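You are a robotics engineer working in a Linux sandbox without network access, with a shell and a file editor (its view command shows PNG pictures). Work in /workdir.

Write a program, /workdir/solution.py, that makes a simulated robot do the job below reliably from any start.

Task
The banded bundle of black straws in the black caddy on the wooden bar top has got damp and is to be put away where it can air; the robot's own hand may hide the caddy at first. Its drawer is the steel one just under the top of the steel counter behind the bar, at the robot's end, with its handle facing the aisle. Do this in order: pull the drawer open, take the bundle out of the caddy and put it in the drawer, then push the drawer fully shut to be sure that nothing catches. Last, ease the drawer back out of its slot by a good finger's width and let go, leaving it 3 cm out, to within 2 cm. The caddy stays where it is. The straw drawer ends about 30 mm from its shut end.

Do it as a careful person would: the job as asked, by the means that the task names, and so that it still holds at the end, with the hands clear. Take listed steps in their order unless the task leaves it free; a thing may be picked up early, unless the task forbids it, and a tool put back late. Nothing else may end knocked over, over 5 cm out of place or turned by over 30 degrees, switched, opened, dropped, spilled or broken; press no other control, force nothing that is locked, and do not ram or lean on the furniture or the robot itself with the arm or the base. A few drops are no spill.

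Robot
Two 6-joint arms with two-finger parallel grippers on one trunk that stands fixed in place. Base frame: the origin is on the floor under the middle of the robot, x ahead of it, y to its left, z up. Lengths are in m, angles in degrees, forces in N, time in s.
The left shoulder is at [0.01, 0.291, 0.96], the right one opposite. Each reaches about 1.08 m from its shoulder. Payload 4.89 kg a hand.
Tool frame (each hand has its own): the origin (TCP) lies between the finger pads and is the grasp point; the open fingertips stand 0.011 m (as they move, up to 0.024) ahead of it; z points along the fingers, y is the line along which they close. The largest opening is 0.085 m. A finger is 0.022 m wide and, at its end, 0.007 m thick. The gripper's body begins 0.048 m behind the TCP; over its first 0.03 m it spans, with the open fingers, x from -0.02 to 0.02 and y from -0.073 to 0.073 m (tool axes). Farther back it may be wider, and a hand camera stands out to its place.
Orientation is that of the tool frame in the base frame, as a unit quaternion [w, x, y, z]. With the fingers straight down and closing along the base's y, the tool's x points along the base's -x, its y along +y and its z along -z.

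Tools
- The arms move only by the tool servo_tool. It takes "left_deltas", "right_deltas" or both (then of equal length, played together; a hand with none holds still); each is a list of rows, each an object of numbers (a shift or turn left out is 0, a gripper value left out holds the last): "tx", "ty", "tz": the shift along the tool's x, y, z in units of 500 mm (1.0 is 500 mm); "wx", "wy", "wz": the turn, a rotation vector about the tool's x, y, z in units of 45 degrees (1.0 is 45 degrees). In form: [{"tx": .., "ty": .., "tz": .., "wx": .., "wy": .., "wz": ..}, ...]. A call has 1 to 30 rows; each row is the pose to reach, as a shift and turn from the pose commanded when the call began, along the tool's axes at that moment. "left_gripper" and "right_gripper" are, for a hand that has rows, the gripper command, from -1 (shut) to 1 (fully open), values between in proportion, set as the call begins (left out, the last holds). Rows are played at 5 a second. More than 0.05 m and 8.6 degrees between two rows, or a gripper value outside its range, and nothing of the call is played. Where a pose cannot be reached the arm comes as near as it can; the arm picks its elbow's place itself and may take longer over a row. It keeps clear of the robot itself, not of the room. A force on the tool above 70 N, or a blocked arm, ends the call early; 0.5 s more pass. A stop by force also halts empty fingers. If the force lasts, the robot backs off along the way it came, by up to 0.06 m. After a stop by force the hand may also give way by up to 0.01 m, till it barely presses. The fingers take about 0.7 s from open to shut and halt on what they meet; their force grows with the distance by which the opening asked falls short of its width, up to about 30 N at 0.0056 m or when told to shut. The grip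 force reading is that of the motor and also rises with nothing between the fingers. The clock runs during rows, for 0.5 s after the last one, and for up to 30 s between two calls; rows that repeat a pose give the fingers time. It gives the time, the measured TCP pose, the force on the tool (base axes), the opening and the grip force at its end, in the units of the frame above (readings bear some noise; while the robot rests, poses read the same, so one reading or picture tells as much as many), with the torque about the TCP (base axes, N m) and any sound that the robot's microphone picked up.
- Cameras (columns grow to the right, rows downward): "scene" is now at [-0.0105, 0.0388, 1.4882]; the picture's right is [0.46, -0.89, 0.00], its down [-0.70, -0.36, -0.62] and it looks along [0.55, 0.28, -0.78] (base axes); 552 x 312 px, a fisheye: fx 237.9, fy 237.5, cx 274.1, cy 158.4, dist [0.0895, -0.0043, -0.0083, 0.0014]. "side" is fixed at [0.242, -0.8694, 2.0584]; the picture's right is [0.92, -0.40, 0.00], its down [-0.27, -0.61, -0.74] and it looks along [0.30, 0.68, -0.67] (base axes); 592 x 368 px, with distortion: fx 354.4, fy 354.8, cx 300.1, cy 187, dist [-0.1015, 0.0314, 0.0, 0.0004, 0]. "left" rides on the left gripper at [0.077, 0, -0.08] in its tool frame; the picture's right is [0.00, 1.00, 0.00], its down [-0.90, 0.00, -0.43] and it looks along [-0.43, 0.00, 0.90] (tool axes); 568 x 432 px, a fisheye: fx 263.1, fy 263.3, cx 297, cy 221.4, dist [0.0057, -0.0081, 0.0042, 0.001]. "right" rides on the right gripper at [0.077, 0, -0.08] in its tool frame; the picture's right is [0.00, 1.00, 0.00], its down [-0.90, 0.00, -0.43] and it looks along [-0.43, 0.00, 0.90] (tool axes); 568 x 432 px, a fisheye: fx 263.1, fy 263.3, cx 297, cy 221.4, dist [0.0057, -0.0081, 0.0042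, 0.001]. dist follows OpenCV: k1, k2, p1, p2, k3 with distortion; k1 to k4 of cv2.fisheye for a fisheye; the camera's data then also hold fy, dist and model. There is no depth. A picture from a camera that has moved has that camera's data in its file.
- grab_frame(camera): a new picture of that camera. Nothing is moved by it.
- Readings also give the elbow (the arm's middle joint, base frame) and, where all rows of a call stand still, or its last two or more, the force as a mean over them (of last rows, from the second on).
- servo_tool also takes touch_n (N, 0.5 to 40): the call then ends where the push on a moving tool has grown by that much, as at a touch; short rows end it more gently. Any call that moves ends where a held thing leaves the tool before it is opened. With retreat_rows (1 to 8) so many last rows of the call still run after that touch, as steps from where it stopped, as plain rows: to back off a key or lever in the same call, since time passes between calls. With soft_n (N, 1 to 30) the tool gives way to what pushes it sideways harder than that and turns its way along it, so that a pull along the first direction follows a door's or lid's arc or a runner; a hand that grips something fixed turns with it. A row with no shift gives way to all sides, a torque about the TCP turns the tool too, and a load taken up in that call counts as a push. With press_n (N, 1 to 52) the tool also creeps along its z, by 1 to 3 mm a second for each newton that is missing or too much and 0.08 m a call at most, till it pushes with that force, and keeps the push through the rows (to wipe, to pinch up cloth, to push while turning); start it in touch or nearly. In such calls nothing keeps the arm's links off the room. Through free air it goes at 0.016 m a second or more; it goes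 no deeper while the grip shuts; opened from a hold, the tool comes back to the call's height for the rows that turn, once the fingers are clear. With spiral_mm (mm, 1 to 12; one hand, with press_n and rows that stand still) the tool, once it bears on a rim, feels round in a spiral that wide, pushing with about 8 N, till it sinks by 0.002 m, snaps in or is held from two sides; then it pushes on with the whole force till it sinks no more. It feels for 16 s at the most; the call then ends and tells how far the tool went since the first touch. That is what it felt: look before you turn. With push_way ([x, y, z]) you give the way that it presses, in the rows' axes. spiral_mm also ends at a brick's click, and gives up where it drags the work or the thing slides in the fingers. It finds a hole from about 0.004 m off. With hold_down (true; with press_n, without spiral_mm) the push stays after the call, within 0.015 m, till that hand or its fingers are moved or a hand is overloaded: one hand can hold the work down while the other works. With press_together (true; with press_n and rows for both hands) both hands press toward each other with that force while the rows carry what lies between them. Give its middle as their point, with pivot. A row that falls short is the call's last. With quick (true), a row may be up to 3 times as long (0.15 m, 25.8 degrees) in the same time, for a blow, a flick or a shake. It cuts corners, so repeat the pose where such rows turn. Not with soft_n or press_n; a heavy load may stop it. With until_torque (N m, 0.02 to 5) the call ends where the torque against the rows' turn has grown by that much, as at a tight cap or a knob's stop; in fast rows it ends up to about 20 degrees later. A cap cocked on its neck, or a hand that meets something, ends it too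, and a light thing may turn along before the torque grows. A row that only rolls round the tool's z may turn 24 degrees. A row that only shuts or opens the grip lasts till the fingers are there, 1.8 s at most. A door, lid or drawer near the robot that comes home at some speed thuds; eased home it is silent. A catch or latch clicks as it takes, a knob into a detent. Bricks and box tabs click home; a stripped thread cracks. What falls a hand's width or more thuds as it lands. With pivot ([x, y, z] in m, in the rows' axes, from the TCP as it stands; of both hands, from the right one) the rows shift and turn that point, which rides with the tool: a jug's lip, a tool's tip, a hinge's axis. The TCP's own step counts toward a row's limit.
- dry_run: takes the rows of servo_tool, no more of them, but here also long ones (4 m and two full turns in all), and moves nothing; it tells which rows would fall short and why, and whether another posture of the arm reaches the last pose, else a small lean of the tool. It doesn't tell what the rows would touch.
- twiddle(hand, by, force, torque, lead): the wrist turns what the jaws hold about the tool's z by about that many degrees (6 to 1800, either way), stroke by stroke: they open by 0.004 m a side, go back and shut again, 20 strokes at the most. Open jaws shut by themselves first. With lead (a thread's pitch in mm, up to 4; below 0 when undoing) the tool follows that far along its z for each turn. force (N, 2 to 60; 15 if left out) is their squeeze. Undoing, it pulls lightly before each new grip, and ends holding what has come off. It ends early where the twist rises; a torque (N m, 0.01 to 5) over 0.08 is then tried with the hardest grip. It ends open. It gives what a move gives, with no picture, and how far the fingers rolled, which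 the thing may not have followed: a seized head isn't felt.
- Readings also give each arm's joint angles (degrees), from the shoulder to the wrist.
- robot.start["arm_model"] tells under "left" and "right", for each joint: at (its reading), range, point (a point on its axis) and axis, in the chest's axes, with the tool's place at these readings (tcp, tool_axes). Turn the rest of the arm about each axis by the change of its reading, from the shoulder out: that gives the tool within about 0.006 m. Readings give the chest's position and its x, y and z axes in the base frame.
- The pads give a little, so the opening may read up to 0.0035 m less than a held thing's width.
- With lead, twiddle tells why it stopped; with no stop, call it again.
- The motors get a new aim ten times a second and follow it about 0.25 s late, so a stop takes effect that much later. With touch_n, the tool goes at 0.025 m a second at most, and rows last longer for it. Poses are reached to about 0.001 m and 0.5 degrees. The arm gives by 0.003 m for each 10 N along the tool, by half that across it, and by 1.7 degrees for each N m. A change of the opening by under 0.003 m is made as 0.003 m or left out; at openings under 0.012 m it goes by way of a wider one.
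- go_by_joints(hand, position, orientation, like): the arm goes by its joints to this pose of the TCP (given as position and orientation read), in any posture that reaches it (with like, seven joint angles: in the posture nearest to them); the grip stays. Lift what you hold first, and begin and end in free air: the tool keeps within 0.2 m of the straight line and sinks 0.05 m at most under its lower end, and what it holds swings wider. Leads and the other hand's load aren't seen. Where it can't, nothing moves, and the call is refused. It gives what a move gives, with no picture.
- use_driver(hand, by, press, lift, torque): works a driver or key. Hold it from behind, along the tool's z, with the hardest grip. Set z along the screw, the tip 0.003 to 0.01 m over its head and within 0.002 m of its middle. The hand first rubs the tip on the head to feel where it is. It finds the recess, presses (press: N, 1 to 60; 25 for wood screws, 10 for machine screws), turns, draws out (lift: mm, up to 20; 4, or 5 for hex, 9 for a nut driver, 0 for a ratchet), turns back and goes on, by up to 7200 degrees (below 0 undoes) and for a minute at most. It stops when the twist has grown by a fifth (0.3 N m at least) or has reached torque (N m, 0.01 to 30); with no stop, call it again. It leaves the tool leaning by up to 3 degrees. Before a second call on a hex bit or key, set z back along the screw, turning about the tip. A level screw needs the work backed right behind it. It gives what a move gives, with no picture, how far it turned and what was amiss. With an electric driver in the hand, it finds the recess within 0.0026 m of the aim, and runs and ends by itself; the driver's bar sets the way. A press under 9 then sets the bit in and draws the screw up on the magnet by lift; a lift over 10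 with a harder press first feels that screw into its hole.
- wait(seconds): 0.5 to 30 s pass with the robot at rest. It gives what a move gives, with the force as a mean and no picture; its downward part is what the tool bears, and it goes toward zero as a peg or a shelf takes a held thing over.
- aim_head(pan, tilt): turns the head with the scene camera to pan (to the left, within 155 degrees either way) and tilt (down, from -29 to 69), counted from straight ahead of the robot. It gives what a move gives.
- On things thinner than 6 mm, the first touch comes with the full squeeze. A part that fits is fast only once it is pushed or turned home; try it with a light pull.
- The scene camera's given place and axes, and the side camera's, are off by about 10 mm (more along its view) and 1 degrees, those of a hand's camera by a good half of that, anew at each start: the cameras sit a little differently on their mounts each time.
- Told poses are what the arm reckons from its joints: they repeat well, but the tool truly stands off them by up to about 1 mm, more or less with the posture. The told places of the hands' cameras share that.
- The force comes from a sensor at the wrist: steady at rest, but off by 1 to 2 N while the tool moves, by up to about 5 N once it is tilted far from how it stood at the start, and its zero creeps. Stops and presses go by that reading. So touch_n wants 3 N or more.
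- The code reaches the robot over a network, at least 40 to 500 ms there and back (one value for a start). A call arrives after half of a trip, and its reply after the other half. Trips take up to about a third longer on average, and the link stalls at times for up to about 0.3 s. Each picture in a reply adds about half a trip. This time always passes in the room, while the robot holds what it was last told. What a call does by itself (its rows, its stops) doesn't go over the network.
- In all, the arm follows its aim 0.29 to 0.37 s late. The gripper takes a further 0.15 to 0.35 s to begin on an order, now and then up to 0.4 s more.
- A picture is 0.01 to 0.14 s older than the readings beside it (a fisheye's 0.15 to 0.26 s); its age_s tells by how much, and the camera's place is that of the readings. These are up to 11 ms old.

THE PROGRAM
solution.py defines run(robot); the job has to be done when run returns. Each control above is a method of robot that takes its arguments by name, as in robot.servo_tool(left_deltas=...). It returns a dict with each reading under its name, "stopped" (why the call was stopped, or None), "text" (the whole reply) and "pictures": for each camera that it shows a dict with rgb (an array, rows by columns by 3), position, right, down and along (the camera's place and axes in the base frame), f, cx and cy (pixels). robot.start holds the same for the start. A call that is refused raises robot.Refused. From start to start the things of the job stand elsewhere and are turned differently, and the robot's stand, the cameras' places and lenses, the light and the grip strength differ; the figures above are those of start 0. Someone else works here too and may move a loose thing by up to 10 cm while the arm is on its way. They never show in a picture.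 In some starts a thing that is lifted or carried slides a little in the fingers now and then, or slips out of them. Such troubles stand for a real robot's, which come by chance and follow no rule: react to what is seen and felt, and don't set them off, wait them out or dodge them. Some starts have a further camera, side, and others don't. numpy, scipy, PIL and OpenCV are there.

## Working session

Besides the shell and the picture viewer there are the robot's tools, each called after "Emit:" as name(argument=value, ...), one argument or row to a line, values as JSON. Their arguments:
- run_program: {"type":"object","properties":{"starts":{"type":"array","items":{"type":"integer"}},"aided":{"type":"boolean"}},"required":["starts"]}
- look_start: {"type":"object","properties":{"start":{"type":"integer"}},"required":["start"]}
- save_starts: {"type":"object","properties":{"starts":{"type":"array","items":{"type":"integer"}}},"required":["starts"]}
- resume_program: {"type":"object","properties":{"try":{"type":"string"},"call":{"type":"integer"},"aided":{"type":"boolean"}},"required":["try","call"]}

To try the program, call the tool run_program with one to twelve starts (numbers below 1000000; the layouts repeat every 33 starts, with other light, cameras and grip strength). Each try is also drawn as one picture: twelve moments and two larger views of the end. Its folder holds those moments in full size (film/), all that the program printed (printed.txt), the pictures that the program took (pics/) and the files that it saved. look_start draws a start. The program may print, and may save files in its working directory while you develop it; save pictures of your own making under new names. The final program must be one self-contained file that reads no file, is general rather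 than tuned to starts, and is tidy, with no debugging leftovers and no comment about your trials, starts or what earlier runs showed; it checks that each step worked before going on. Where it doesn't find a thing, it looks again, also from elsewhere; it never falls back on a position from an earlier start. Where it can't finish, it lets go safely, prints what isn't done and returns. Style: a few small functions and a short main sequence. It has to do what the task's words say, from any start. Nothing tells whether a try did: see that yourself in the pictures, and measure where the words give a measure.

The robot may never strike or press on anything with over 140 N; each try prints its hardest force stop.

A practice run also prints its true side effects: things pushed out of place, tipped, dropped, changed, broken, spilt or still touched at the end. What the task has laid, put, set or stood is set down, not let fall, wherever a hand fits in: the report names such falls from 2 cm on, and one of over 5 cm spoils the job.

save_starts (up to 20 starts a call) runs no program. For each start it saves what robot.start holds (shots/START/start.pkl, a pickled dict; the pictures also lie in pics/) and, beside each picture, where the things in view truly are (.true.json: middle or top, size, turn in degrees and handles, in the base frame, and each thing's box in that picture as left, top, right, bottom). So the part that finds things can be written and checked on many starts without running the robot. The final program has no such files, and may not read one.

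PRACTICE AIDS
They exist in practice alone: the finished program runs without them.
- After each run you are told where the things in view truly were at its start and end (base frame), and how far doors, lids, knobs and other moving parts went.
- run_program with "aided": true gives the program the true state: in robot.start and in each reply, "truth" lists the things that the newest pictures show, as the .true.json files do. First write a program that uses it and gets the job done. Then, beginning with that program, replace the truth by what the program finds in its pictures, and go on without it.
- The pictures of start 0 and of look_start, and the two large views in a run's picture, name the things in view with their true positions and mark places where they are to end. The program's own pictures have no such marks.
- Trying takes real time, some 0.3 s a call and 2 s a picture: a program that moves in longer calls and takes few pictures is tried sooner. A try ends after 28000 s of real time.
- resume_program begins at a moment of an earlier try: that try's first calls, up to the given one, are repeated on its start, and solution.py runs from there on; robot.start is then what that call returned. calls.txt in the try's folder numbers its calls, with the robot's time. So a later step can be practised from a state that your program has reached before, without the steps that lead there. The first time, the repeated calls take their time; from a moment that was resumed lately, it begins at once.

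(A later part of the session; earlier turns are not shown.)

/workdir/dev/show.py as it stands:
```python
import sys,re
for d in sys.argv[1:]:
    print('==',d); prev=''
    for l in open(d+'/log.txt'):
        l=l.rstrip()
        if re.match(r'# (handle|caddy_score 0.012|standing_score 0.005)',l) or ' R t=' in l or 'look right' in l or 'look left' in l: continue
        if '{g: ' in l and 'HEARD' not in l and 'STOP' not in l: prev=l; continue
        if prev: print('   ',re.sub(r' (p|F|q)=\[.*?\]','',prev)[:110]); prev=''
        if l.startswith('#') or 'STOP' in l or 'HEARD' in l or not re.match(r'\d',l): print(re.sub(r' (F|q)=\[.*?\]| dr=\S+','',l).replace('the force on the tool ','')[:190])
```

Emit:
run_program(
  starts=[37,39,40,41,43,44,45,46,47,48,49,50],
  aided=true,
)

```text
start 37: the program ran to its end; ended at 175 s after 70 calls; force stops 0; side effects: none; picture: runs/017_start37/film.png
truly, at the start (base frame, m): straw drawer middle [0.57, 0.332, 0.755], slid to 0.0 (shut 0.0, open 0.36); banded straw bundle middle [0.839, 0.895, 1.209], turned -179.0 degrees
truly, at the end (base frame, m): straw drawer middle [0.57, 0.304, 0.755], slid to 0.0284 (shut 0.0, open 0.36); banded straw bundle middle [0.567, 0.418, 0.738], turned -89.0 degrees; tea light middle [0.601, 0.252, 0.727], turned -178.0 degrees; tea light middle [0.66, 0.251, 0.727], turned -180.0 degrees; tea light middle [0.54, 0.251, 0.727], turned -176.0 degrees; tea light middle [0.72, 0.252, 0.727], turned -176.0 degrees; tea light middle [0.481, 0.252, 0.727], turned 172.0 degrees; bar towel middle [0.554, 0.37, 0.881], its own corners [[0.611, 0.471, 0.881], [0.608, 0.47, 0.883], [0.607, 0.271, 0.883], [0.609, 0.27, 0.881]], 55% lying open; tea light middle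 [0.421, 0.252, 0.727], turned 179.0 degrees; tea light middle [0.601, 0.341, 0.727], turned -178.0 degrees; tea light middle [0.66, 0.341, 0.727], turned -173.0 degrees; tea light middle [0.54, 0.341, 0.727], turned -177.0 degrees; tea light middle [0.72, 0.341, 0.727], turned 179.0 degrees; tea light middle [0.481, 0.342, 0.727], turned -177.0 degrees; tea light middle [0.42, 0.342, 0.727], turned -180.0 degrees; glasswasher program dial middle [0.95, 0.147, 0.647], turned to 0.0 degrees (shut 0.0, open 240.0)
truly, parts that move: straw drawer slides from 0 (shut) to 360 (open) mm: 0 at the start, 0 to 352.6 on the way, 28.4 at the end; glasswasher program dial turns from 0 (shut) to 240 (open) degrees: 0 at the start, 0 to 0 on the way, 0 at the end; glasswasher power button slides from 0 (shut) to 2 (open) mm: -0 at the start, -0 to -0 on the way, -0 at the end; cleaning cupboard door turns from 0 (shut) to 100 (open) degrees: 0 at the start, 0 to 0 on the way, 0 at the end

start 39: the program ran to its end; ended at 159 s after 70 calls; force stops 0; side effects: none; picture: runs/017_start39/film.png
truly, at the start (base frame, m): straw drawer middle [0.57, 0.233, 0.755], slid to 0.0 (shut 0.0, open 0.36); banded straw bundle middle [0.838, 0.817, 1.209], turned -179.0 degrees
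truly, at the end (base frame, m): straw drawer middle [0.57, 0.204, 0.755], slid to 0.0283 (shut 0.0, open 0.36); banded straw bundle middle [0.573, 0.309, 0.738], turned -89.0 degrees; tea light middle [0.601, 0.152, 0.727], turned -178.0 degrees; tea light middle [0.66, 0.151, 0.727], turned -180.0 degrees; tea light middle [0.54, 0.151, 0.727], turned -176.0 degrees; tea light middle [0.72, 0.152, 0.727], turned -176.0 degrees; tea light middle [0.48, 0.152, 0.727], turned 173.0 degrees; tea light middle [0.421, 0.152, 0.727], turned 179.0 degrees; bar towel middle [0.554, 0.27, 0.881], its own corners [[0.611, 0.371, 0.881], [0.608, 0.371, 0.883], [0.607, 0.171, 0.883], [0.609, 0.171, 0.881]], 55% lying open; tea light middle [0.6, 0.241, 0.727], turned -178.0 degrees; tea light middle [0.66, 0.241, 0.727], turned -173.0 degrees; tea light middle [0.54, 0.241, 0.727], turned -177.0 degrees; tea light middle [0.72, 0.242, 0.727], turned 179.0 degrees; tea light middle [0.48, 0.242, 0.727], turned -177.0 degrees; tea light middle [0.42, 0.242, 0.727], turned -180.0 degrees; glasswasher program dial middle [0.95, 0.048, 0.647], turned to 0.0 degrees (shut 0.0, open 240.0)
truly, parts that move: straw drawer slides from 0 (shut) to 360 (open) mm: 0 at the start, 0 to 352.6 on the way, 28.3 at the end; glasswasher program dial turns from 0 (shut) to 240 (open) degrees: 0 at the start, 0 to 0 on the way, 0 at the end; glasswasher power button slides from 0 (shut) to 2 (open) mm: -0 at the start, -0 to -0 on the way, -0 at the end; cleaning cupboard door turns from 0 (shut) to 100 (open) degrees: 0 at the start, 0 to 0 on the way, 0 at the end

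start 40: the program ran to its end; ended at 162 s after 66 calls; force stops 0; side effects: none; picture: runs/017_start40/film.png
truly, at the start (base frame, m): straw drawer middle [0.57, 0.233, 0.755], slid to 0.0 (shut 0.0, open 0.36); banded straw bundle middle [0.734, 0.629, 1.209], turned -179.0 degrees
truly, at the end (base frame, m): straw drawer middle [0.57, 0.205, 0.755], slid to 0.0276 (shut 0.0, open 0.36); banded straw bundle middle [0.561, 0.316, 0.738], turned -88.0 degrees; tea light middle [0.601, 0.153, 0.727], turned -178.0 degrees; tea light middle [0.54, 0.152, 0.727], turned -176.0 degrees; tea light middle [0.66, 0.152, 0.727], turned -180.0 degrees; tea light middle [0.48, 0.153, 0.727], turned 173.0 degrees; tea light middle [0.72, 0.153, 0.727], turned -176.0 degrees; tea light middle [0.421, 0.153, 0.727], turned 179.0 degrees; bar towel middle [0.554, 0.27, 0.881], its own corners [[0.611, 0.371, 0.881], [0.608, 0.371, 0.883], [0.607, 0.171, 0.883], [0.609, 0.171, 0.881]], 55% lying open; tea light middle [0.6, 0.242, 0.727], turned -178.0 degrees; tea light middle [0.54, 0.242, 0.727], turned -177.0 degrees; tea light middle [0.66, 0.242, 0.727], turned -173.0 degrees; tea light middle [0.48, 0.243, 0.727], turned -177.0 degrees; glasswasher power button middle [0.85, 0.057, 0.641], slid to -0.0 (shut 0.0, open 0.002); tea light middle [0.72, 0.242, 0.727], turned 179.0 degrees; tea light middle [0.42, 0.243, 0.727], turned -180.0 degrees
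truly, parts that move: straw drawer slides from 0 (shut) to 360 (open) mm: 0 at the start, 0 to 352.4 on the way, 27.6 at the end; glasswasher program dial turns from 0 (shut) to 240 (open) degrees: 0 at the start, 0 to 0 on the way, 0 at the end; glasswasher power button slides from 0 (shut) to 2 (open) mm: -0 at the start, -0 to -0 on the way, -0 at the end; cleaning cupboard door turns from 0 (shut) to 100 (open) degrees: 0 at the start, 0 to 0 on the way, 0 at the end

start 41: the program ran to its end; ended at 544 s after 225 calls; force stops 0; side effects: none; picture: runs/017_start41/film.png
truly, at the start (base frame, m): straw drawer middle [0.57, 0.132, 0.755], slid to 0.0 (shut 0.0, open 0.36); banded straw bundle middle [0.839, 0.725, 1.209], turned -179.0 degrees
truly, at the end (base frame, m): straw drawer middle [0.57, -0.22, 0.755], slid to 0.3522 (shut 0.0, open 0.36); banded straw bundle middle [0.489, 0.307, 0.898], turned 81.0 degrees; straw drawer top [0.57, -0.137, 0.72], turned 0.0 degrees; bar towel middle [0.551, 0.179, 0.881], its own corners [[0.611, 0.279, 0.881], [0.607, 0.279, 0.883], [0.6, 0.08, 0.883], [0.602, 0.079, 0.881]], 56% lying open; tea light middle [0.54, -0.273, 0.727], turned -176.0 degrees; tea light middle [0.601, -0.272, 0.727], turned -178.0 degrees; tea light middle [0.66, -0.273, 0.727], turned -180.0 degrees; tea light middle [0.48, -0.272, 0.727], turned 172.0 degrees; tea light middle [0.72, -0.272, 0.727], turned -176.0 degrees; tea light middle [0.6, -0.183, 0.727], turned -178.0 degrees; tea light middle [0.54, -0.183, 0.727], turned -177.0 degrees; tea light middle [0.66, -0.183, 0.727], turned -173.0 degrees; tea light middle [0.48, -0.182, 0.727], turned -177.0 degrees; tea light middle [0.72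, -0.182, 0.727], turned 179.0 degrees
truly, parts that move: straw drawer slides from 0 (shut) to 360 (open) mm: 0 at the start, 0 to 352.2 on the way, 352.2 at the end; glasswasher program dial turns from 0 (shut) to 240 (open) degrees: 0 at the start, 0 to 0 on the way, 0 at the end; glasswasher power button slides from 0 (shut) to 2 (open) mm: -0 at the start, -0 to -0 on the way, -0 at the end; cleaning cupboard door turns from 0 (shut) to 100 (open) degrees: 0 at the start, 0 to 0 on the way, 0 at the end
Stopped: the bundle could not be found and held. Not done: put the bundle in it, push it shut, leave it 3 cm out.

start 43: the program ran to its end; ended at 158 s after 64 calls; force stops 0; side effects: none; picture: runs/017_start43/film.png
truly, at the start (base frame, m): straw drawer middle [0.57, 0.132, 0.755], slid to 0.0 (shut 0.0, open 0.36); banded straw bundle middle [1.005, 0.528, 1.209], turned -179.0 degrees
truly, at the end (base frame, m): straw drawer middle [0.57, 0.104, 0.755], slid to 0.0284 (shut 0.0, open 0.36); banded straw bundle middle [0.567, 0.208, 0.738], turned -89.0 degrees; tea light middle [0.601, 0.052, 0.727], turned -178.0 degrees; tea light middle [0.66, 0.05, 0.727], turned -180.0 degrees; tea light middle [0.54, 0.05, 0.727], turned -176.0 degrees; tea light middle [0.72, 0.052, 0.727], turned -176.0 degrees; tea light middle [0.481, 0.052, 0.727], turned 172.0 degrees; bar towel middle [0.554, 0.17, 0.881], its own corners [[0.611, 0.271, 0.881], [0.608, 0.27, 0.883], [0.607, 0.071, 0.883], [0.609, 0.07, 0.881]], 55% lying open; tea light middle [0.421, 0.052, 0.727], turned 179.0 degrees; tea light middle [0.6, 0.141, 0.727], turned -178.0 degrees; tea light middle [0.66, 0.141, 0.727], turned -173.0 degrees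; tea light middle [0.54, 0.141, 0.727], turned -177.0 degrees; tea light middle [0.72, 0.141, 0.727], turned 179.0 degrees; tea light middle [0.481, 0.142, 0.727], turned -177.0 degrees; tea light middle [0.42, 0.142, 0.727], turned -180.0 degrees; glasswasher program dial middle [0.95, -0.053, 0.647], turned to 0.0 degrees (shut 0.0, open 240.0)
truly, parts that move: straw drawer slides from 0 (shut) to 360 (open) mm: 0 at the start, 0 to 351.7 on the way, 28.4 at the end; glasswasher program dial turns from 0 (shut) to 240 (open) degrees: 0 at the start, 0 to 0 on the way, 0 at the end; glasswasher power button slides from 0 (shut) to 2 (open) mm: -0 at the start, -0 to -0 on the way, -0 at the end; cleaning cupboard door turns from 0 (shut) to 100 (open) degrees: 0 at the start, 0 to 0 on the way, 0 at the end

start 44: the program ran to its end; ended at 137 s after 62 calls; force stops 0; side effects: none; picture: runs/017_start44/film.png
truly, at the start (base frame, m): straw drawer middle [0.62, 0.082, 0.755], slid to 0.0 (shut 0.0, open 0.36); banded straw bundle middle [0.889, 0.545, 1.209], turned -179.0 degrees
truly, at the end (base frame, m): straw drawer middle [0.62, 0.054, 0.755], slid to 0.0281 (shut 0.0, open 0.36); banded straw bundle middle [0.625, 0.158, 0.738], turned -88.0 degrees; tea light middle [0.651, 0.002, 0.727], turned -178.0 degrees; tea light middle [0.71, 0.001, 0.727], turned -180.0 degrees; tea light middle [0.59, 0.001, 0.727], turned -176.0 degrees; tea light middle [0.77, 0.002, 0.727], turned -176.0 degrees; tea light middle [0.53, 0.002, 0.727], turned 172.0 degrees; bar towel middle [0.604, 0.12, 0.881], its own corners [[0.661, 0.221, 0.881], [0.658, 0.22, 0.883], [0.657, 0.021, 0.883], [0.659, 0.02, 0.881]], 55%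 lying open; tea light middle [0.471, 0.002, 0.727], turned 179.0 degrees; tea light middle [0.65, 0.091, 0.727], turned -178.0 degrees; tea light middle [0.71, 0.091, 0.727], turned -173.0 degrees; tea light middle [0.59, 0.091, 0.727], turned -177.0 degrees; tea light middle [0.77, 0.092, 0.727], turned 179.0 degrees; tea light middle [0.531, 0.092, 0.727], turned -177.0 degrees; tea light middle [0.47, 0.092, 0.727], turned -180.0 degrees; glasswasher program dial middle [1.0, -0.103, 0.647], turned to 0.0 degrees (shut 0.0, open 240.0)
truly, parts that move: straw drawer slides from 0 (shut) to 360 (open) mm: 0 at the start, 0 to 352.2 on the way, 28.1 at the end; glasswasher program dial turns from 0 (shut) to 240 (open) degrees: 0 at the start, 0 to 0 on the way, 0 at the end; glasswasher power button slides from 0 (shut) to 2 (open) mm: -0 at the start, -0 to -0 on the way, -0 at the end; cleaning cupboard door turns from 0 (shut) to 100 (open) degrees: 0 at the start, 0 to 0 on the way, 0 at the end

start 45: the program ran to its end; ended at 144 s after 64 calls; force stops 0; side effects: none; picture: runs/017_start45/film.png
truly, at the start (base frame, m): straw drawer middle [0.62, 0.082, 0.755], slid to 0.0 (shut 0.0, open 0.36); banded straw bundle middle [0.921, 0.478, 1.209], turned -179.0 degrees
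truly, at the end (base frame, m): straw drawer middle [0.62, 0.054, 0.755], slid to 0.0283 (shut 0.0, open 0.36); banded straw bundle middle [0.616, 0.165, 0.738], turned 88.0 degrees; tea light middle [0.651, 0.002, 0.727], turned -178.0 degrees; tea light middle [0.71, 0.001, 0.727], turned -180.0 degrees; tea light middle [0.59, 0.001, 0.727], turned -176.0 degrees; tea light middle [0.77, 0.002, 0.727], turned -176.0 degrees; tea light middle [0.53, 0.002, 0.727], turned 172.0 degrees; bar towel middle [0.604, 0.12, 0.881], its own corners [[0.661, 0.221, 0.881], [0.658, 0.22, 0.883], [0.657, 0.021, 0.883], [0.659, 0.02, 0.881]], 55% lying open; tea light middle [0.471, 0.002, 0.727], turned 179.0 degrees; tea light middle [0.65, 0.091, 0.727], turned -178.0 degrees; tea light middle [0.71, 0.091, 0.727], turned -173.0 degrees; tea light middle [0.59, 0.091, 0.727], turned -177.0 degrees; tea light middle [0.77, 0.091, 0.727], turned 179.0 degrees; tea light middle [0.531, 0.092, 0.727], turned -177.0 degrees; tea light middle [0.47, 0.092, 0.727], turned -180.0 degrees; glasswasher program dial middle [1.0, -0.103, 0.647], turned to 0.0 degrees (shut 0.0, open 240.0)
truly, parts that move: straw drawer slides from 0 (shut) to 360 (open) mm: 0 at the start, 0 to 352.8 on the way, 28.3 at the end; glasswasher program dial turns from 0 (shut) to 240 (open) degrees: 0 at the start, 0 to 0 on the way, 0 at the end; glasswasher power button slides from 0 (shut) to 2 (open) mm: -0 at the start, -0 to -0 on the way, -0 at the end; cleaning cupboard door turns from 0 (shut) to 100 (open) degrees: 0 at the start, 0 to 0 on the way, 0 at the end

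start 46: the program ran to its end; ended at 149 s after 64 calls; force stops 0; side effects: none; picture: runs/017_start46/film.png
truly, at the start (base frame, m): straw drawer middle [0.67, 0.132, 0.755], slid to 0.0 (shut 0.0, open 0.36); banded straw bundle middle [0.939, 0.483, 1.209], turned -179.0 degrees
truly, at the end (base frame, m): straw drawer middle [0.67, 0.104, 0.755], slid to 0.0286 (shut 0.0, open 0.36); banded straw bundle middle [0.668, 0.205, 0.738], turned -89.0 degrees; tea light middle [0.701, 0.052, 0.727], turned -178.0 degrees; tea light middle [0.76, 0.05, 0.727], turned -180.0 degrees; tea light middle [0.64, 0.05, 0.727], turned -176.0 degrees; tea light middle [0.82, 0.052, 0.727], turned -176.0 degrees; tea light middle [0.581, 0.052, 0.727], turned 172.0 degrees; bar towel middle [0.654, 0.17, 0.881], its own corners [[0.711, 0.271, 0.881], [0.708, 0.27, 0.883], [0.707, 0.071, 0.883], [0.709, 0.07, 0.881]], 55% lying open; tea light middle [0.521, 0.052, 0.727], turned 179.0 degrees; tea light middle [0.7, 0.141, 0.727], turned -178.0 degrees; tea light middle [0.76, 0.14, 0.727], turned -173.0 degrees; tea light middle [0.64, 0.141, 0.727], turned -177.0 degrees; tea light middle [0.82, 0.141, 0.727], turned 179.0 degrees; tea light middle [0.581, 0.142, 0.727], turned -177.0 degrees; tea light middle [0.52, 0.141, 0.727], turned -180.0 degrees; glasswasher program dial middle [1.05, -0.053, 0.647], turned to 0.0 degrees (shut 0.0, open 240.0)
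truly, parts that move: straw drawer slides from 0 (shut) to 360 (open) mm: 0 at the start, 0 to 352.3 on the way, 28.6 at the end; glasswasher program dial turns from 0 (shut) to 240 (open) degrees: 0 at the start, 0 to 0 on the way, 0 at the end; glasswasher power button slides from 0 (shut) to 2 (open) mm: -0 at the start, -0 to -0 on the way, -0 at the end; cleaning cupboard door turns from 0 (shut) to 100 (open) degrees: 0 at the start, 0 to 0 on the way, 0 at the end

start 47: the program ran to its end; ended at 145 s after 66 calls; force stops 0; side effects: none; picture: runs/017_start47/film.png
truly, at the start (base frame, m): straw drawer middle [0.52, 0.183, 0.755], slid to 0.0 (shut 0.0, open 0.36); banded straw bundle middle [0.964, 0.579, 1.209], turned -179.0 degrees
truly, at the end (base frame, m): straw drawer middle [0.52, 0.154, 0.755], slid to 0.0283 (shut 0.0, open 0.36); banded straw bundle middle [0.52, 0.266, 0.738], turned -89.0 degrees; tea light middle [0.551, 0.102, 0.727], turned -178.0 degrees; tea light middle [0.61, 0.101, 0.727], turned -180.0 degrees; tea light middle [0.49, 0.101, 0.727], turned -176.0 degrees; tea light middle [0.67, 0.102, 0.727], turned -176.0 degrees; tea light middle [0.43, 0.102, 0.727], turned 173.0 degrees; tea light middle [0.371, 0.102, 0.727], turned 179.0 degrees; bar towel middle [0.504, 0.22, 0.881], its own corners [[0.561, 0.321, 0.881], [0.558, 0.321, 0.883], [0.557, 0.121, 0.883], [0.559, 0.121, 0.881]], 55% lying open; tea light middle [0.55, 0.191, 0.727], turned -178.0 degrees; tea light middle [0.61, 0.191, 0.727], turned -173.0 degrees; tea light middle [0.49, 0.191, 0.727], turned -177.0 degrees; tea light middle [0.67, 0.192, 0.727], turned 179.0 degrees; tea light middle [0.43, 0.192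, 0.727], turned -177.0 degrees; tea light middle [0.37, 0.192, 0.727], turned -180.0 degrees; glasswasher program dial middle [0.9, -0.002, 0.647], turned to 0.0 degrees (shut 0.0, open 240.0)
truly, parts that move: straw drawer slides from 0 (shut) to 360 (open) mm: 0 at the start, 0 to 352.3 on the way, 28.3 at the end; glasswasher program dial turns from 0 (shut) to 240 (open) degrees: 0 at the start, 0 to 0 on the way, 0 at the end; glasswasher power button slides from 0 (shut) to 2 (open) mm: -0 at the start, -0 to -0 on the way, -0 at the end; cleaning cupboard door turns from 0 (shut) to 100 (open) degrees: 0 at the start, 0 to 0 on the way, 0 at the end

start 48: the program ran to its end; ended at 148 s after 66 calls; force stops 0; side effects: none; picture: runs/017_start48/film.png
truly, at the start (base frame, m): straw drawer middle [0.67, 0.082, 0.755], slid to 0.0 (shut 0.0, open 0.36); banded straw bundle middle [0.939, 0.576, 1.209], turned -179.0 degrees
truly, at the end (base frame, m): straw drawer middle [0.67, 0.055, 0.755], slid to 0.0278 (shut 0.0, open 0.36); banded straw bundle middle [0.675, 0.166, 0.738], turned -88.0 degrees; tea light middle [0.701, 0.002, 0.727], turned -178.0 degrees; tea light middle [0.76, 0.001, 0.727], turned -180.0 degrees; tea light middle [0.64, 0.001, 0.727], turned -176.0 degrees; tea light middle [0.82, 0.002, 0.727], turned -176.0 degrees; tea light middle [0.58, 0.002, 0.727], turned 172.0 degrees; bar towel middle [0.654, 0.12, 0.881], its own corners [[0.711, 0.221, 0.881], [0.708, 0.22, 0.883], [0.707, 0.021, 0.883], [0.709, 0.02, 0.881]], 55% lying open; tea light middle [0.521, 0.002, 0.727], turned 179.0 degrees; tea light middle [0.7, 0.091, 0.727], turned -178.0 degrees; tea light middle [0.76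, 0.091, 0.727], turned -173.0 degrees; tea light middle [0.64, 0.091, 0.727], turned -177.0 degrees; tea light middle [0.82, 0.092, 0.727], turned 179.0 degrees; tea light middle [0.581, 0.092, 0.727], turned -177.0 degrees; tea light middle [0.52, 0.092, 0.727], turned -180.0 degrees; glasswasher program dial middle [1.05, -0.103, 0.647], turned to 0.0 degrees (shut 0.0, open 240.0)
truly, parts that move: straw drawer slides from 0 (shut) to 360 (open) mm: 0 at the start, 0 to 353.2 on the way, 27.8 at the end; glasswasher program dial turns from 0 (shut) to 240 (open) degrees: 0 at the start, 0 to 0 on the way, 0 at the end; glasswasher power button slides from 0 (shut) to 2 (open) mm: -0 at the start, -0 to -0 on the way, -0 at the end; cleaning cupboard door turns from 0 (shut) to 100 (open) degrees: 0 at the start, 0 to 0 on the way, 0 at the end

start 49: the program ran to its end; ended at 150 s after 66 calls; force stops 0; side effects: none; picture: runs/017_start49/film.png
truly, at the start (base frame, m): straw drawer middle [0.72, 0.132, 0.755], slid to 0.0 (shut 0.0, open 0.36); banded straw bundle middle [0.922, 0.528, 1.209], turned -179.0 degrees
truly, at the end (base frame, m): straw drawer middle [0.72, 0.104, 0.755], slid to 0.0279 (shut 0.0, open 0.36); banded straw bundle middle [0.722, 0.208, 0.738], turned -89.0 degrees; tea light middle [0.751, 0.052, 0.727], turned -178.0 degrees; tea light middle [0.81, 0.051, 0.727], turned -180.0 degrees; tea light middle [0.69, 0.051, 0.727], turned -176.0 degrees; tea light middle [0.87, 0.052, 0.727], turned -176.0 degrees; tea light middle [0.631, 0.052, 0.727], turned 172.0 degrees; bar towel middle [0.704, 0.17, 0.881], its own corners [[0.761, 0.271, 0.881], [0.758, 0.27, 0.883], [0.757, 0.071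, 0.883], [0.759, 0.07, 0.881]], 55% lying open; tea light middle [0.571, 0.052, 0.727], turned 179.0 degrees; tea light middle [0.75, 0.141, 0.727], turned -178.0 degrees; tea light middle [0.81, 0.141, 0.727], turned -173.0 degrees; tea light middle [0.69, 0.141, 0.727], turned -177.0 degrees; tea light middle [0.87, 0.142, 0.727], turned 179.0 degrees; tea light middle [0.631, 0.142, 0.727], turned -177.0 degrees; tea light middle [0.57, 0.142, 0.727], turned -180.0 degrees; glasswasher program dial middle [1.1, -0.053, 0.647], turned to 0.0 degrees (shut 0.0, open 240.0)
truly, parts that move: straw drawer slides from 0 (shut) to 360 (open) mm: 0 at the start, 0 to 352 on the way, 27.9 at the end; glasswasher program dial turns from 0 (shut) to 240 (open) degrees: 0 at the start, 0 to 0 on the way, 0 at the end; glasswasher power button slides from 0 (shut) to 2 (open) mm: -0 at the start, -0 to -0 on the way, -0 at the end; cleaning cupboard door turns from 0 (shut) to 100 (open) degrees: 0 at the start, 0 to 0 on the way, 0 at the end

start 50: the program ran to its end; ended at 148 s after 66 calls; force stops 0; side effects: none; picture: runs/017_start50/film.png
truly, at the start (base frame, m): straw drawer middle [0.57, 0.133, 0.755], slid to 0.0 (shut 0.0, open 0.36); banded straw bundle middle [0.838, 0.697, 1.209], turned -179.0 degrees
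truly, at the end (base frame, m): straw drawer middle [0.57, 0.104, 0.755], slid to 0.0286 (shut 0.0, open 0.36); banded straw bundle middle [0.581, 0.218, 0.738], turned -88.0 degrees; tea light middle [0.601, 0.052, 0.727], turned -178.0 degrees; tea light middle [0.66, 0.051, 0.727], turned -180.0 degrees; tea light middle [0.54, 0.051, 0.727], turned -176.0 degrees; tea light middle [0.72, 0.052, 0.727], turned -176.0 degrees; tea light middle [0.48, 0.052, 0.727], turned 173.0 degrees; bar towel middle [0.554, 0.17, 0.881], its own corners [[0.611, 0.271, 0.881], [0.608, 0.271, 0.883], [0.607, 0.071, 0.883], [0.609, 0.071, 0.881]], 55% lying open; tea light middle [0.421, 0.052, 0.727], turned 179.0 degrees; tea light middle [0.6, 0.141, 0.727], turned -178.0 degrees; tea light middle [0.66, 0.141, 0.727], turned -173.0 degrees; tea light middle [0.54, 0.141, 0.727], turned -177.0 degrees; tea light middle [0.72, 0.141, 0.727], turned 179.0 degrees; tea light middle [0.48, 0.142, 0.727], turned -177.0 degrees; tea light middle [0.42, 0.142, 0.727], turned -180.0 degrees; glasswasher program dial middle [0.95, -0.052, 0.647], turned to 0.0 degrees (shut 0.0, open 240.0)
truly, parts that move: straw drawer slides from 0 (shut) to 360 (open) mm: 0 at the start, 0 to 352.5 on the way, 28.6 at the end; glasswasher program dial turns from 0 (shut) to 240 (open) degrees: 0 at the start, 0 to 0 on the way, 0 at the end; glasswasher power button slides from 0 (shut) to 2 (open) mm: -0 at the start, -0 to -0 on the way, -0 at the end; cleaning cupboard door turns from 0 (shut) to 100 (open) degrees: 0 at the start, 0 to 0 on the way, 0 at the end
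```

```bash
cd /workdir/dev && python3 show.py ../runs/017_start41 | cut -c1-200 | head -120
```

```text
== ../runs/017_start41
# strip -0.04399999999999982
    19 L t=43 5 {g: 0.085} op=0.0851 gf=0.1 B=[0.839, 0.725, 1.209] tilt=0 yaw=-179.0 dr=0.3517
# caddy_score 0.005 [0.8854 0.7501 1.1575 0.0163] [0.56] 0.0s
# standing_score 0.004 [ 0.8404  0.7236  1.257  -0.0125  0.1   ] [0.83 0.84 0.82] 0.1s
# standing_score 0.004 [ 0.8454  0.7246  1.257  -0.0125  0.1   ] [0.68] 0.0s
    47 L t=103 5 {g: 0.0343} op=0.0363 gf=5.0 B=[0.84, 0.723, 1.209] tilt=0 yaw=177.0 dr=0.3519
49 L t=111 21  p=[0.6208, 0.2207, 1.3536] op=0.0343 gf=0.1 B=[0.489, 0.301, 0.898] tilt=89 yaw=89.0 STOP in row 20 (left hand): the held thing left the tool; the commanded pose is now the HE
    50 L t=114 5 {g: 0.0303} op=0.0304 gf=0.1 B=[0.489, 0.301, 0.898] tilt=89 yaw=89.0 dr=0.3519
    52 L t=119 5 {g: 0.085} op=0.0851 gf=0.1 B=[0.489, 0.301, 0.898] tilt=89 yaw=89.0 dr=0.3519
# caddy_score 0.005 [0.8842 0.7496 1.1575 0.0163] [0.6] 0.0s
# standing_score 0.004 [ 0.8272  0.7371  1.257  -0.0875  0.0125] [0.11 0.34 0.15] 0.1s
    62 L t=143 5 {g: 0.085} op=0.0851 gf=0.0 B=[0.489, 0.301, 0.898] tilt=89 yaw=89.0 dr=0.3519
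# bundle_score 0.011 [0.5095 0.2948 0.88   0.     0.    ] [0.71] 1.7s
# bundle_score 0.006 [ 0.5035  0.3008  0.88   -3.      0.    ] [0.76 0.69] 0.2s
    67 L t=153 5 {g: 0.06} op=0.0601 gf=0.0 B=[0.489, 0.301, 0.898] tilt=89 yaw=89.0 dr=0.3519
70 L t=166 22 {touch_n: 4} p=[0.5039, 0.2898, 0.9171] op=0.0601 gf=0.0 B=[0.489, 0.301, 0.898] tilt=89 yaw=89.0 STOP in row 18 (left hand): changed by as much as was asked; the
    92 L t=218 5 {g: 0.031} op=0.0332 gf=7.8 B=[0.489, 0.303, 0.898] tilt=89 yaw=88.0 dr=0.352
93 L t=219 12  p=[0.503, 0.2647, 0.9569] op=0.0304 gf=0.1 B=[0.489, 0.305, 0.898] tilt=89 yaw=88.0 STOP in row 4 (left hand): the held thing left the tool; the commanded pose is now the
    94 L t=222 5 {g: 0.0264} op=0.0264 gf=0.1 B=[0.489, 0.305, 0.898] tilt=89 yaw=88.0 dr=0.352
    96 L t=228 5 {g: 0.085} op=0.0851 gf=0.1 B=[0.489, 0.305, 0.898] tilt=89 yaw=88.0 dr=0.352
# caddy_score 0.005 [0.8842 0.7496 1.1575 0.0163] [0.6] 0.0s
# standing_score 0.004 [0.8167 0.7466 1.257  0.     0.    ] [ 0.27 -0.04  0.14] 0.1s
    106 L t=251 5 {g: 0.085} op=0.0851 gf=0.1 B=[0.489, 0.305, 0.898] tilt=89 yaw=88.0 dr=0.352
# bundle_score 0.011 [0.4895 0.3048 0.88   0.     0.    ] [0.74] 1.4s
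# bundle_score 0.006 [ 0.503   0.3003  0.88   -6.      0.    ] [0.73 0.67] 0.2s
    111 L t=262 5 {g: 0.06} op=0.0605 gf=0.1 B=[0.489, 0.305, 0.898] tilt=89 yaw=88.0 dr=0.352
114 L t=275 22 {touch_n: 4} p=[0.5042, 0.2897, 0.9173] op=0.0605 gf=0.0 B=[0.489, 0.305, 0.898] tilt=89 yaw=88.0 STOP in row 18 (left hand): changed by as much as was asked; the
    135 L t=323 5 {g: 0.031} op=0.0332 gf=7.0 B=[0.489, 0.304, 0.898] tilt=89 yaw=85.0 dr=0.3521
136 L t=324 12  p=[0.5032, 0.267, 0.9543] op=0.0308 gf=0.1 B=[0.489, 0.305, 0.898] tilt=89 yaw=85.0 STOP in row 3 (left hand): the held thing left the tool; the commanded pose is now the
    137 L t=326 5 {g: 0.0268} op=0.0268 gf=0.0 B=[0.489, 0.305, 0.898] tilt=89 yaw=85.0 dr=0.3521
    139 L t=333 5 {g: 0.085} op=0.0851 gf=0.2 B=[0.489, 0.305, 0.898] tilt=89 yaw=85.0 dr=0.3521
# caddy_score 0.005 [0.8854 0.7496 1.1575 0.0163] [0.59] 0.0s
# standing_score 0.004 [ 0.8924  0.7921  1.257  -0.025   0.    ] [ 0.31  0.25 -0.14] 0.1s
    149 L t=356 5 {g: 0.085} op=0.0851 gf=0.1 B=[0.489, 0.305, 0.898] tilt=89 yaw=85.0 dr=0.3521
# bundle_score 0.011 [  0.4895   0.3048   0.88   -10.       0.    ] [0.78] 1.4s
# bundle_score 0.006 [ 0.503   0.3003  0.88   -8.5     0.    ] [0.77 0.75] 0.2s
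    154 L t=366 5 {g: 0.06} op=0.0605 gf=0.1 B=[0.489, 0.305, 0.898] tilt=89 yaw=85.0 dr=0.3521
157 L t=379 22 {touch_n: 4} p=[0.5038, 0.2901, 0.9174] op=0.0605 gf=0.1 B=[0.489, 0.305, 0.898] tilt=89 yaw=85.0 STOP in row 18 (left hand): changed by as much as was asked; the
    177 L t=426 5 {g: 0.0323} op=0.0332 gf=7.1 B=[0.489, 0.305, 0.898] tilt=89 yaw=83.0 dr=0.3521
    179 L t=432 5 {g: 0.0292} op=0.0293 gf=0.1 B=[0.488, 0.305, 0.898] tilt=89 yaw=83.0 dr=0.3521
    181 L t=437 5 {g: 0.085} op=0.0851 gf=0.1 B=[0.488, 0.305, 0.898] tilt=89 yaw=83.0 dr=0.3521
# caddy_score 0.005 [0.8854 0.7496 1.1575 0.0163] [0.59] 0.0s
# standing_score 0.004 [0.8324 0.7376 1.257  0.     0.    ] [0.04 0.35 0.16] 0.1s
    191 L t=462 5 {g: 0.085} op=0.0851 gf=0.1 B=[0.488, 0.305, 0.898] tilt=89 yaw=83.0 dr=0.3521
# bundle_score 0.011 [  0.5095   0.3048   0.88   -10.       0.    ] [0.74] 1.5s
# bundle_score 0.006 [  0.5035   0.3033   0.88   -10.       0.    ] [0.76 0.74] 0.2s
    196 L t=471 5 {g: 0.06} op=0.0605 gf=0.0 B=[0.488, 0.305, 0.898] tilt=89 yaw=83.0 dr=0.3522
199 L t=484 22 {touch_n: 4} p=[0.5022, 0.2917, 0.9164] op=0.0605 gf=0.1 B=[0.488, 0.305, 0.898] tilt=89 yaw=83.0 STOP in row 18 (left hand): changed by as much as was asked; the
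    221 L t=535 5 {g: 0.0319} op=0.0341 gf=7.0 B=[0.488, 0.306, 0.898] tilt=89 yaw=82.0 dr=0.3522
222 L t=537 12  p=[0.5023, 0.2706, 0.9504] op=0.0312 gf=0.1 B=[0.489, 0.307, 0.898] tilt=89 yaw=81.0 STOP in row 3 (left hand): the held thing left the tool; the commanded pose is now the
```

View /workdir/runs/017_start41/film.png

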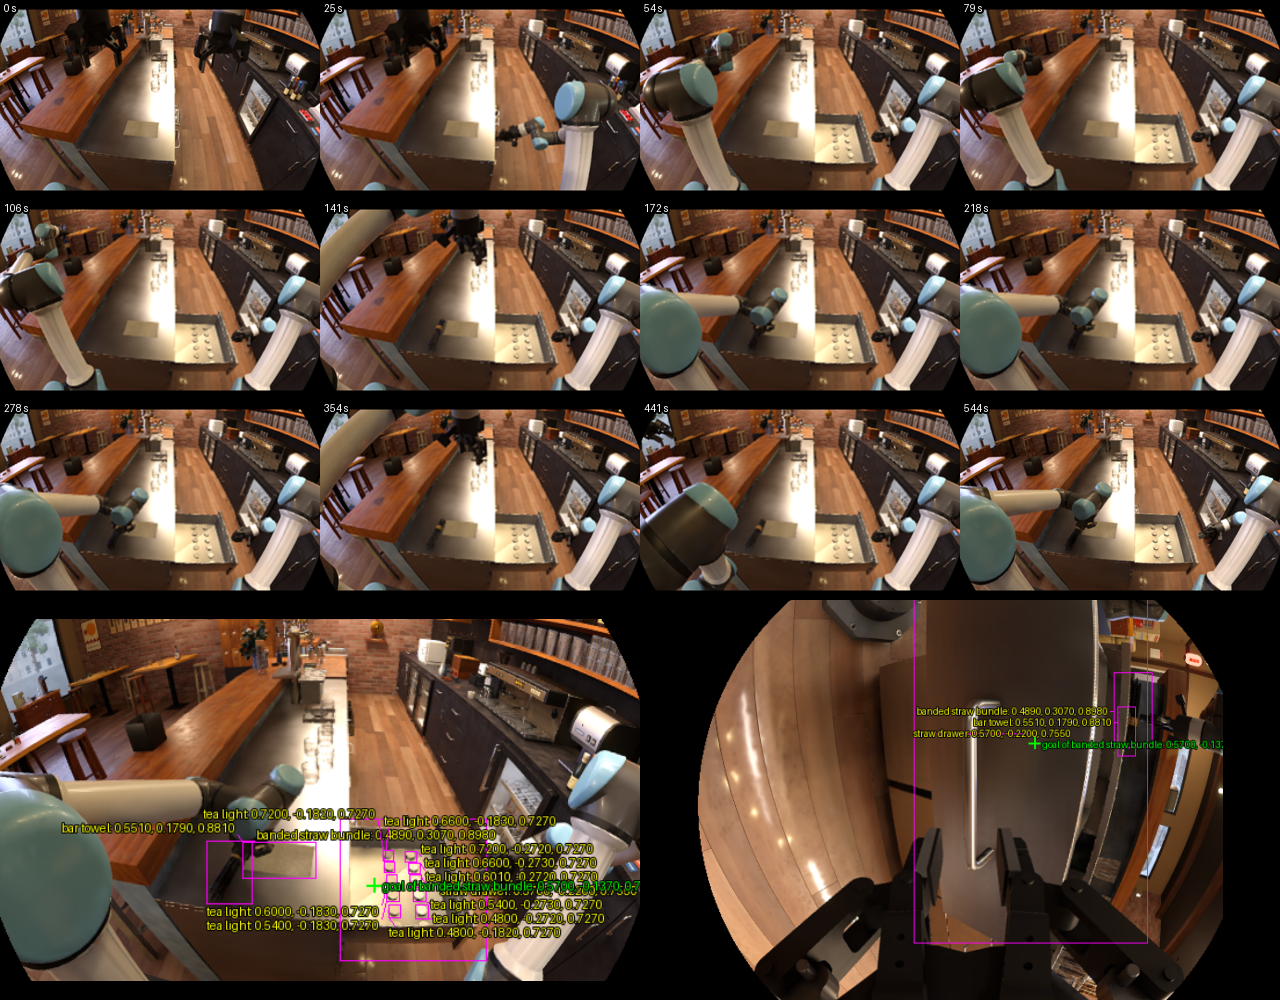

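```bash
cd /workdir/dev && sed -n '/^36 /,/^50 /p' ../runs/017_start41/log.txt | cut -c1-330; echo; sed -n '/^68 /,/^94 /p' ../runs/017_start41/log.txt | cut -c1-260
```

```text
36 L t=77 5 {g: 0.0402} p=[0.8369, 0.7222, 1.2572] op=0.0405 gf=0.1 F=[0.1, 0.8, -0.3] q=[-35.9, 25.8, 0.0, 81.8, 181.7, 71.5, -5.3] B=[0.839, 0.725, 1.209] tilt=0 yaw=-179.0 dr=0.3519  
37 L t=79 5 {g: 0.0446} p=[0.8369, 0.7222, 1.2573] op=0.0444 gf=0.1 F=[0.2, 0.7, -0.6] q=[-35.9, 25.8, 0.0, 81.8, 181.7, 71.5, -5.3] B=[0.839, 0.725, 1.209] tilt=0 yaw=-179.0 dr=0.3519  
38 L t=82 5 {g: 0.0396} p=[0.8368, 0.7221, 1.2573] op=0.0392 gf=0.0 F=[0.3, 0.7, -0.6] q=[-35.9, 25.8, 0.0, 81.8, 181.7, 71.5, -5.3] B=[0.839, 0.725, 1.209] tilt=0 yaw=-179.0 dr=0.3519  
39 L t=84 5 {g: 0.0433} p=[0.8367, 0.7221, 1.2574] op=0.0431 gf=0.1 F=[0.2, 0.6, -0.5] q=[-35.9, 25.8, 0.0, 81.8, 181.7, 71.5, -5.3] B=[0.839, 0.725, 1.209] tilt=0 yaw=-179.0 dr=0.3519  
40 L t=86 5 {g: 0.0383} p=[0.8367, 0.722, 1.2575] op=0.0385 gf=0.2 F=[0.3, 0.6, -0.6] q=[-35.9, 25.8, 0.0, 81.9, 181.7, 71.5, -5.3] B=[0.839, 0.724, 1.209] tilt=1 yaw=-179.0 dr=0.3519  
41 L t=89 5 {g: 0.0426} p=[0.8366, 0.722, 1.2575] op=0.0425 gf=0.0 F=[0.2, 1.0, -0.4] q=[-35.9, 25.7, 0.0, 81.9, 181.7, 71.5, -5.3] B=[0.839, 0.725, 1.209] tilt=0 yaw=-180.0 dr=0.3519  
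42 L t=91 5 {g: 0.0376} p=[0.8366, 0.7219, 1.2576] op=0.0376 gf=0.5 F=[0.3, 0.6, -0.7] q=[-35.9, 25.7, 0.0, 81.9, 181.7, 71.5, -5.3] B=[0.84, 0.724, 1.209] tilt=0 yaw=-180.0 dr=0.3519  
43 L t=94 5 {g: 0.0417} p=[0.8366, 0.7219, 1.2576] op=0.0416 gf=0.0 F=[0.2, 0.6, -0.4] q=[-35.9, 25.7, 0.0, 81.9, 181.7, 71.5, -5.3] B=[0.839, 0.724, 1.209] tilt=0 yaw=-180.0 dr=0.3519  
44 L t=96 5 {g: 0.0367} p=[0.8372, 0.7221, 1.2579] op=0.0376 gf=2.1 F=[0.1, 0.6, 0.2] q=[-35.8, 25.8, 0.0, 81.7, 181.6, 71.6, -5.3] B=[0.839, 0.723, 1.209] tilt=0 yaw=180.0 dr=0.3519  
45 L t=98 5 {g: 0.0426} p=[0.8372, 0.7221, 1.258] op=0.0431 gf=0.0 F=[0.2, 0.4, -0.4] q=[-35.8, 25.8, 0.0, 81.7, 181.6, 71.6, -5.3] B=[0.839, 0.724, 1.209] tilt=0 yaw=180.0 dr=0.3519  
46 L t=100 5 {g: 0.0374} p=[0.8372, 0.722, 1.2581] op=0.0376 gf=0.7 F=[0.2, 0.3, -0.6] q=[-35.8, 25.8, 0.0, 81.7, 181.6, 71.6, -5.3] B=[0.839, 0.723, 1.209] tilt=0 yaw=180.0 dr=0.3519  
47 L t=103 5 {g: 0.0343} p=[0.8374, 0.7218, 1.2572] op=0.0363 gf=5.0 F=[0.9, 0.7, 0.1] q=[-35.8, 25.8, 0.0, 81.8, 181.8, 71.6, -5.3] B=[0.84, 0.723, 1.209] tilt=0 yaw=177.0 dr=0.3519  
48 L t=106 11  p=[0.8496, 0.7338, 1.4078] op=0.0363 gf=4.9 F=[0.8, 0.3, -0.8] q=[-36.1, 25.7, 0.0, 59.7, 159.4, 71.3, -5.4] B=[0.852, 0.735, 1.36] tilt=0 yaw=177.0 dr=0.3519  
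49 L t=111 21  p=[0.6208, 0.2207, 1.3536] op=0.0343 gf=0.1 F=[1.3, 0.4, -0.1] q=[6.4, -8.5, 0.0, 92.1, 135.7, 89.6, -1.2] B=[0.489, 0.301, 0.898] tilt=89 yaw=89.0 dr=0.3519 STOP in row 20 (left hand): the held thing left the tool; the commanded pose is now the HEARD thud
50 L t=114 5 {g: 0.0303} p=[0.6208, 0.2208, 1.3536] op=0.0304 gf=0.1 F=[1.3, 0.6, 0.0] q=[6.4, -8.5, 0.0, 92.1, 135.7, 89.6, -1.2] B=[0.489, 0.301, 0.898] tilt=89 yaw=89.0 dr=0.3519  

68 L t=154 1  p=[0.5037, 0.1965, 1.0693] op=0.0601 gf=0.1 F=[-0.3, 0.5, -0.5] q=[24.7, 9.2, 0.0, 92.5, 87.4, 118.7, 25.8] B=[0.489, 0.301, 0.898] tilt=89 yaw=89.0 dr=0.3519  
69 L t=161 30 {touch_n: 4} p=[0.5032, 0.2581, 0.9685] op=0.0601 gf=0.0 F=[-0.3, 0.9, -0.1] q=[18.5, 9.2, 0.0, 109.1, 107.4, 120.0, 18.8] B=[0.489, 0.301, 0.898] tilt=89 yaw=89.0 dr=0.3519  
70 L t=166 22 {touch_n: 4} p=[0.5039, 0.2898, 0.9171] op=0.0601 gf=0.0 F=[-0.2, 1.1, 0.6] q=[15.0, 11.5, 0.0, 115.9, 118.5, 120.6, 14.9] B=[0.489, 0.301, 0.898] tilt=89 yaw=89.0 dr=0.3519 STOP in row 18 (left hand): the force on the tool changed by as much as 
71 L t=167 1  p=[0.5029, 0.2874, 0.9194] op=0.0601 gf=0.0 F=[0.4, 0.7, -0.8] q=[15.3, 11.3, 0.0, 115.7, 117.9, 120.6, 15.2] B=[0.489, 0.301, 0.898] tilt=89 yaw=89.0 dr=0.3519  
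72 L t=169 5 {g: 0.0471} p=[0.503, 0.2875, 0.9195] op=0.0473 gf=0.1 F=[-0.4, 0.6, -0.8] q=[15.1, 11.1, 0.0, 115.8, 118.2, 120.1, 14.9] B=[0.489, 0.301, 0.898] tilt=89 yaw=89.0 dr=0.3519  
73 L t=172 5 {g: 0.0421} p=[0.503, 0.2875, 0.9195] op=0.042 gf=0.1 F=[-0.2, 0.4, -0.8] q=[15.1, 11.1, 0.0, 115.8, 118.2, 120.1, 14.9] B=[0.489, 0.301, 0.898] tilt=89 yaw=89.0 dr=0.3519  
74 L t=174 5 {g: 0.0461} p=[0.503, 0.2874, 0.9195] op=0.046 gf=0.0 F=[-0.2, 0.5, -0.8] q=[15.1, 11.1, 0.0, 115.8, 118.2, 120.1, 14.9] B=[0.489, 0.301, 0.898] tilt=89 yaw=89.0 dr=0.3519  
75 L t=177 5 {g: 0.0411} p=[0.503, 0.2875, 0.9195] op=0.0411 gf=0.0 F=[-0.3, 0.5, -0.7] q=[15.1, 11.1, 0.0, 115.8, 118.2, 120.1, 14.9] B=[0.489, 0.301, 0.898] tilt=89 yaw=89.0 dr=0.352  
76 L t=179 5 {g: 0.0452} p=[0.503, 0.2875, 0.9195] op=0.0451 gf=0.1 F=[-0.1, 0.3, -0.6] q=[15.1, 11.1, 0.0, 115.8, 118.2, 120.1, 14.9] B=[0.489, 0.301, 0.898] tilt=89 yaw=89.0 dr=0.352  
77 L t=182 5 {g: 0.0402} p=[0.503, 0.2875, 0.9195] op=0.04 gf=0.0 F=[-0.2, 0.6, -0.8] q=[15.1, 11.1, 0.0, 115.8, 118.2, 120.1, 14.9] B=[0.489, 0.301, 0.898] tilt=89 yaw=89.0 dr=0.352  
78 L t=184 5 {g: 0.0441} p=[0.503, 0.2875, 0.9195] op=0.044 gf=0.1 F=[-0.1, 0.5, -0.6] q=[15.1, 11.1, 0.0, 115.8, 118.2, 120.1, 14.9] B=[0.489, 0.301, 0.898] tilt=89 yaw=89.0 dr=0.352  
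79 L t=186 5 {g: 0.0391} p=[0.503, 0.2875, 0.9195] op=0.0392 gf=0.0 F=[-0.1, 0.4, -0.8] q=[15.1, 11.1, 0.0, 115.8, 118.2, 120.1, 14.9] B=[0.489, 0.301, 0.898] tilt=89 yaw=89.0 dr=0.352  
80 L t=189 5 {g: 0.0433} p=[0.503, 0.2874, 0.9195] op=0.0431 gf=0.0 F=[0.0, 0.7, -0.6] q=[15.1, 11.1, 0.0, 115.8, 118.2, 120.1, 14.9] B=[0.489, 0.301, 0.898] tilt=89 yaw=89.0 dr=0.352  
81 L t=191 5 {g: 0.0383} p=[0.503, 0.2875, 0.9195] op=0.0381 gf=0.0 F=[-0.1, 0.4, -0.8] q=[15.1, 11.1, 0.0, 115.8, 118.2, 120.1, 14.9] B=[0.489, 0.301, 0.898] tilt=89 yaw=89.0 dr=0.352  
82 L t=194 5 {g: 0.0422} p=[0.503, 0.2875, 0.9195] op=0.042 gf=0.0 F=[-0.2, 0.6, -0.8] q=[15.1, 11.1, 0.0, 115.8, 118.2, 120.1, 14.9] B=[0.489, 0.301, 0.898] tilt=89 yaw=89.0 dr=0.352  
83 L t=196 5 {g: 0.0372} p=[0.503, 0.2874, 0.9195] op=0.0372 gf=0.0 F=[-0.2, 0.5, -0.7] q=[15.1, 11.1, 0.0, 115.8, 118.2, 120.1, 14.9] B=[0.489, 0.301, 0.898] tilt=89 yaw=89.0 dr=0.352  
84 L t=199 5 {g: 0.0413} p=[0.503, 0.2875, 0.9195] op=0.0411 gf=0.1 F=[-0.2, 0.6, -0.7] q=[15.1, 11.1, 0.0, 115.8, 118.2, 120.1, 14.9] B=[0.489, 0.301, 0.898] tilt=89 yaw=89.0 dr=0.352  
85 L t=201 5 {g: 0.0363} p=[0.503, 0.2875, 0.9195] op=0.0361 gf=0.1 F=[-0.2, 0.5, -0.9] q=[15.1, 11.1, 0.0, 115.8, 118.2, 120.1, 14.9] B=[0.489, 0.302, 0.898] tilt=89 yaw=89.0 dr=0.352  
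86 L t=204 5 {g: 0.0402} p=[0.503, 0.2874, 0.9195] op=0.04 gf=0.1 F=[-0.2, 0.4, -0.7] q=[15.1, 11.1, 0.0, 115.8, 118.2, 120.1, 14.9] B=[0.489, 0.302, 0.898] tilt=89 yaw=89.0 dr=0.352  
87 L t=206 5 {g: 0.0352} p=[0.503, 0.2875, 0.9196] op=0.0352 gf=0.0 F=[-0.3, 0.4, -0.6] q=[15.1, 11.1, 0.0, 115.8, 118.1, 120.2, 14.9] B=[0.489, 0.302, 0.898] tilt=89 yaw=89.0 dr=0.352  
88 L t=208 5 {g: 0.0393} p=[0.503, 0.2874, 0.9196] op=0.0392 gf=0.1 F=[-0.2, 0.3, -0.8] q=[15.1, 11.1, 0.0, 115.8, 118.2, 120.2, 14.9] B=[0.489, 0.302, 0.898] tilt=89 yaw=89.0 dr=0.352  
89 L t=211 5 {g: 0.0343} p=[0.503, 0.2875, 0.9199] op=0.0343 gf=1.0 F=[0.4, 1.3, 1.1] q=[15.1, 11.1, 0.0, 115.8, 118.1, 120.2, 14.9] B=[0.489, 0.302, 0.898] tilt=89 yaw=89.0 dr=0.352  
90 L t=213 5 {g: 0.0393} p=[0.5031, 0.2875, 0.9199] op=0.0392 gf=0.2 F=[0.0, 0.4, -0.6] q=[15.1, 11.1, 0.0, 115.8, 118.1, 120.2, 14.9] B=[0.489, 0.302, 0.898] tilt=89 yaw=89.0 dr=0.352  
91 L t=216 5 {g: 0.0341} p=[0.5033, 0.2876, 0.9201] op=0.0343 gf=0.2 F=[0.1, 0.8, -0.1] q=[15.2, 11.1, 0.0, 115.8, 118.1, 120.2, 14.9] B=[0.489, 0.302, 0.898] tilt=89 yaw=89.0 dr=0.352  
92 L t=218 5 {g: 0.031} p=[0.5035, 0.2875, 0.9206] op=0.0332 gf=7.8 F=[-0.4, 1.2, 3.1] q=[15.2, 11.1, 0.0, 115.7, 118.0, 120.3, 15.0] B=[0.489, 0.303, 0.898] tilt=89 yaw=88.0 dr=0.352  
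93 L t=219 12  p=[0.503, 0.2647, 0.9569] op=0.0304 gf=0.1 F=[0.3, 0.9, -0.8] q=[17.7, 9.5, 0.0, 110.9, 110.1, 119.9, 17.8] B=[0.489, 0.305, 0.898] tilt=89 yaw=88.0 dr=0.352 STOP in row 4 (left hand): the held thing left the tool; the commanded pose is now the 
94 L t=222 5 {g: 0.0264} p=[0.503, 0.2647, 0.9574] op=0.0264 gf=0.1 F=[0.5, 0.6, -0.6] q=[17.7, 9.4, 0.0, 110.8, 110.0, 119.8, 17.8] B=[0.489, 0.305, 0.898] tilt=89 yaw=88.0 dr=0.352  
```

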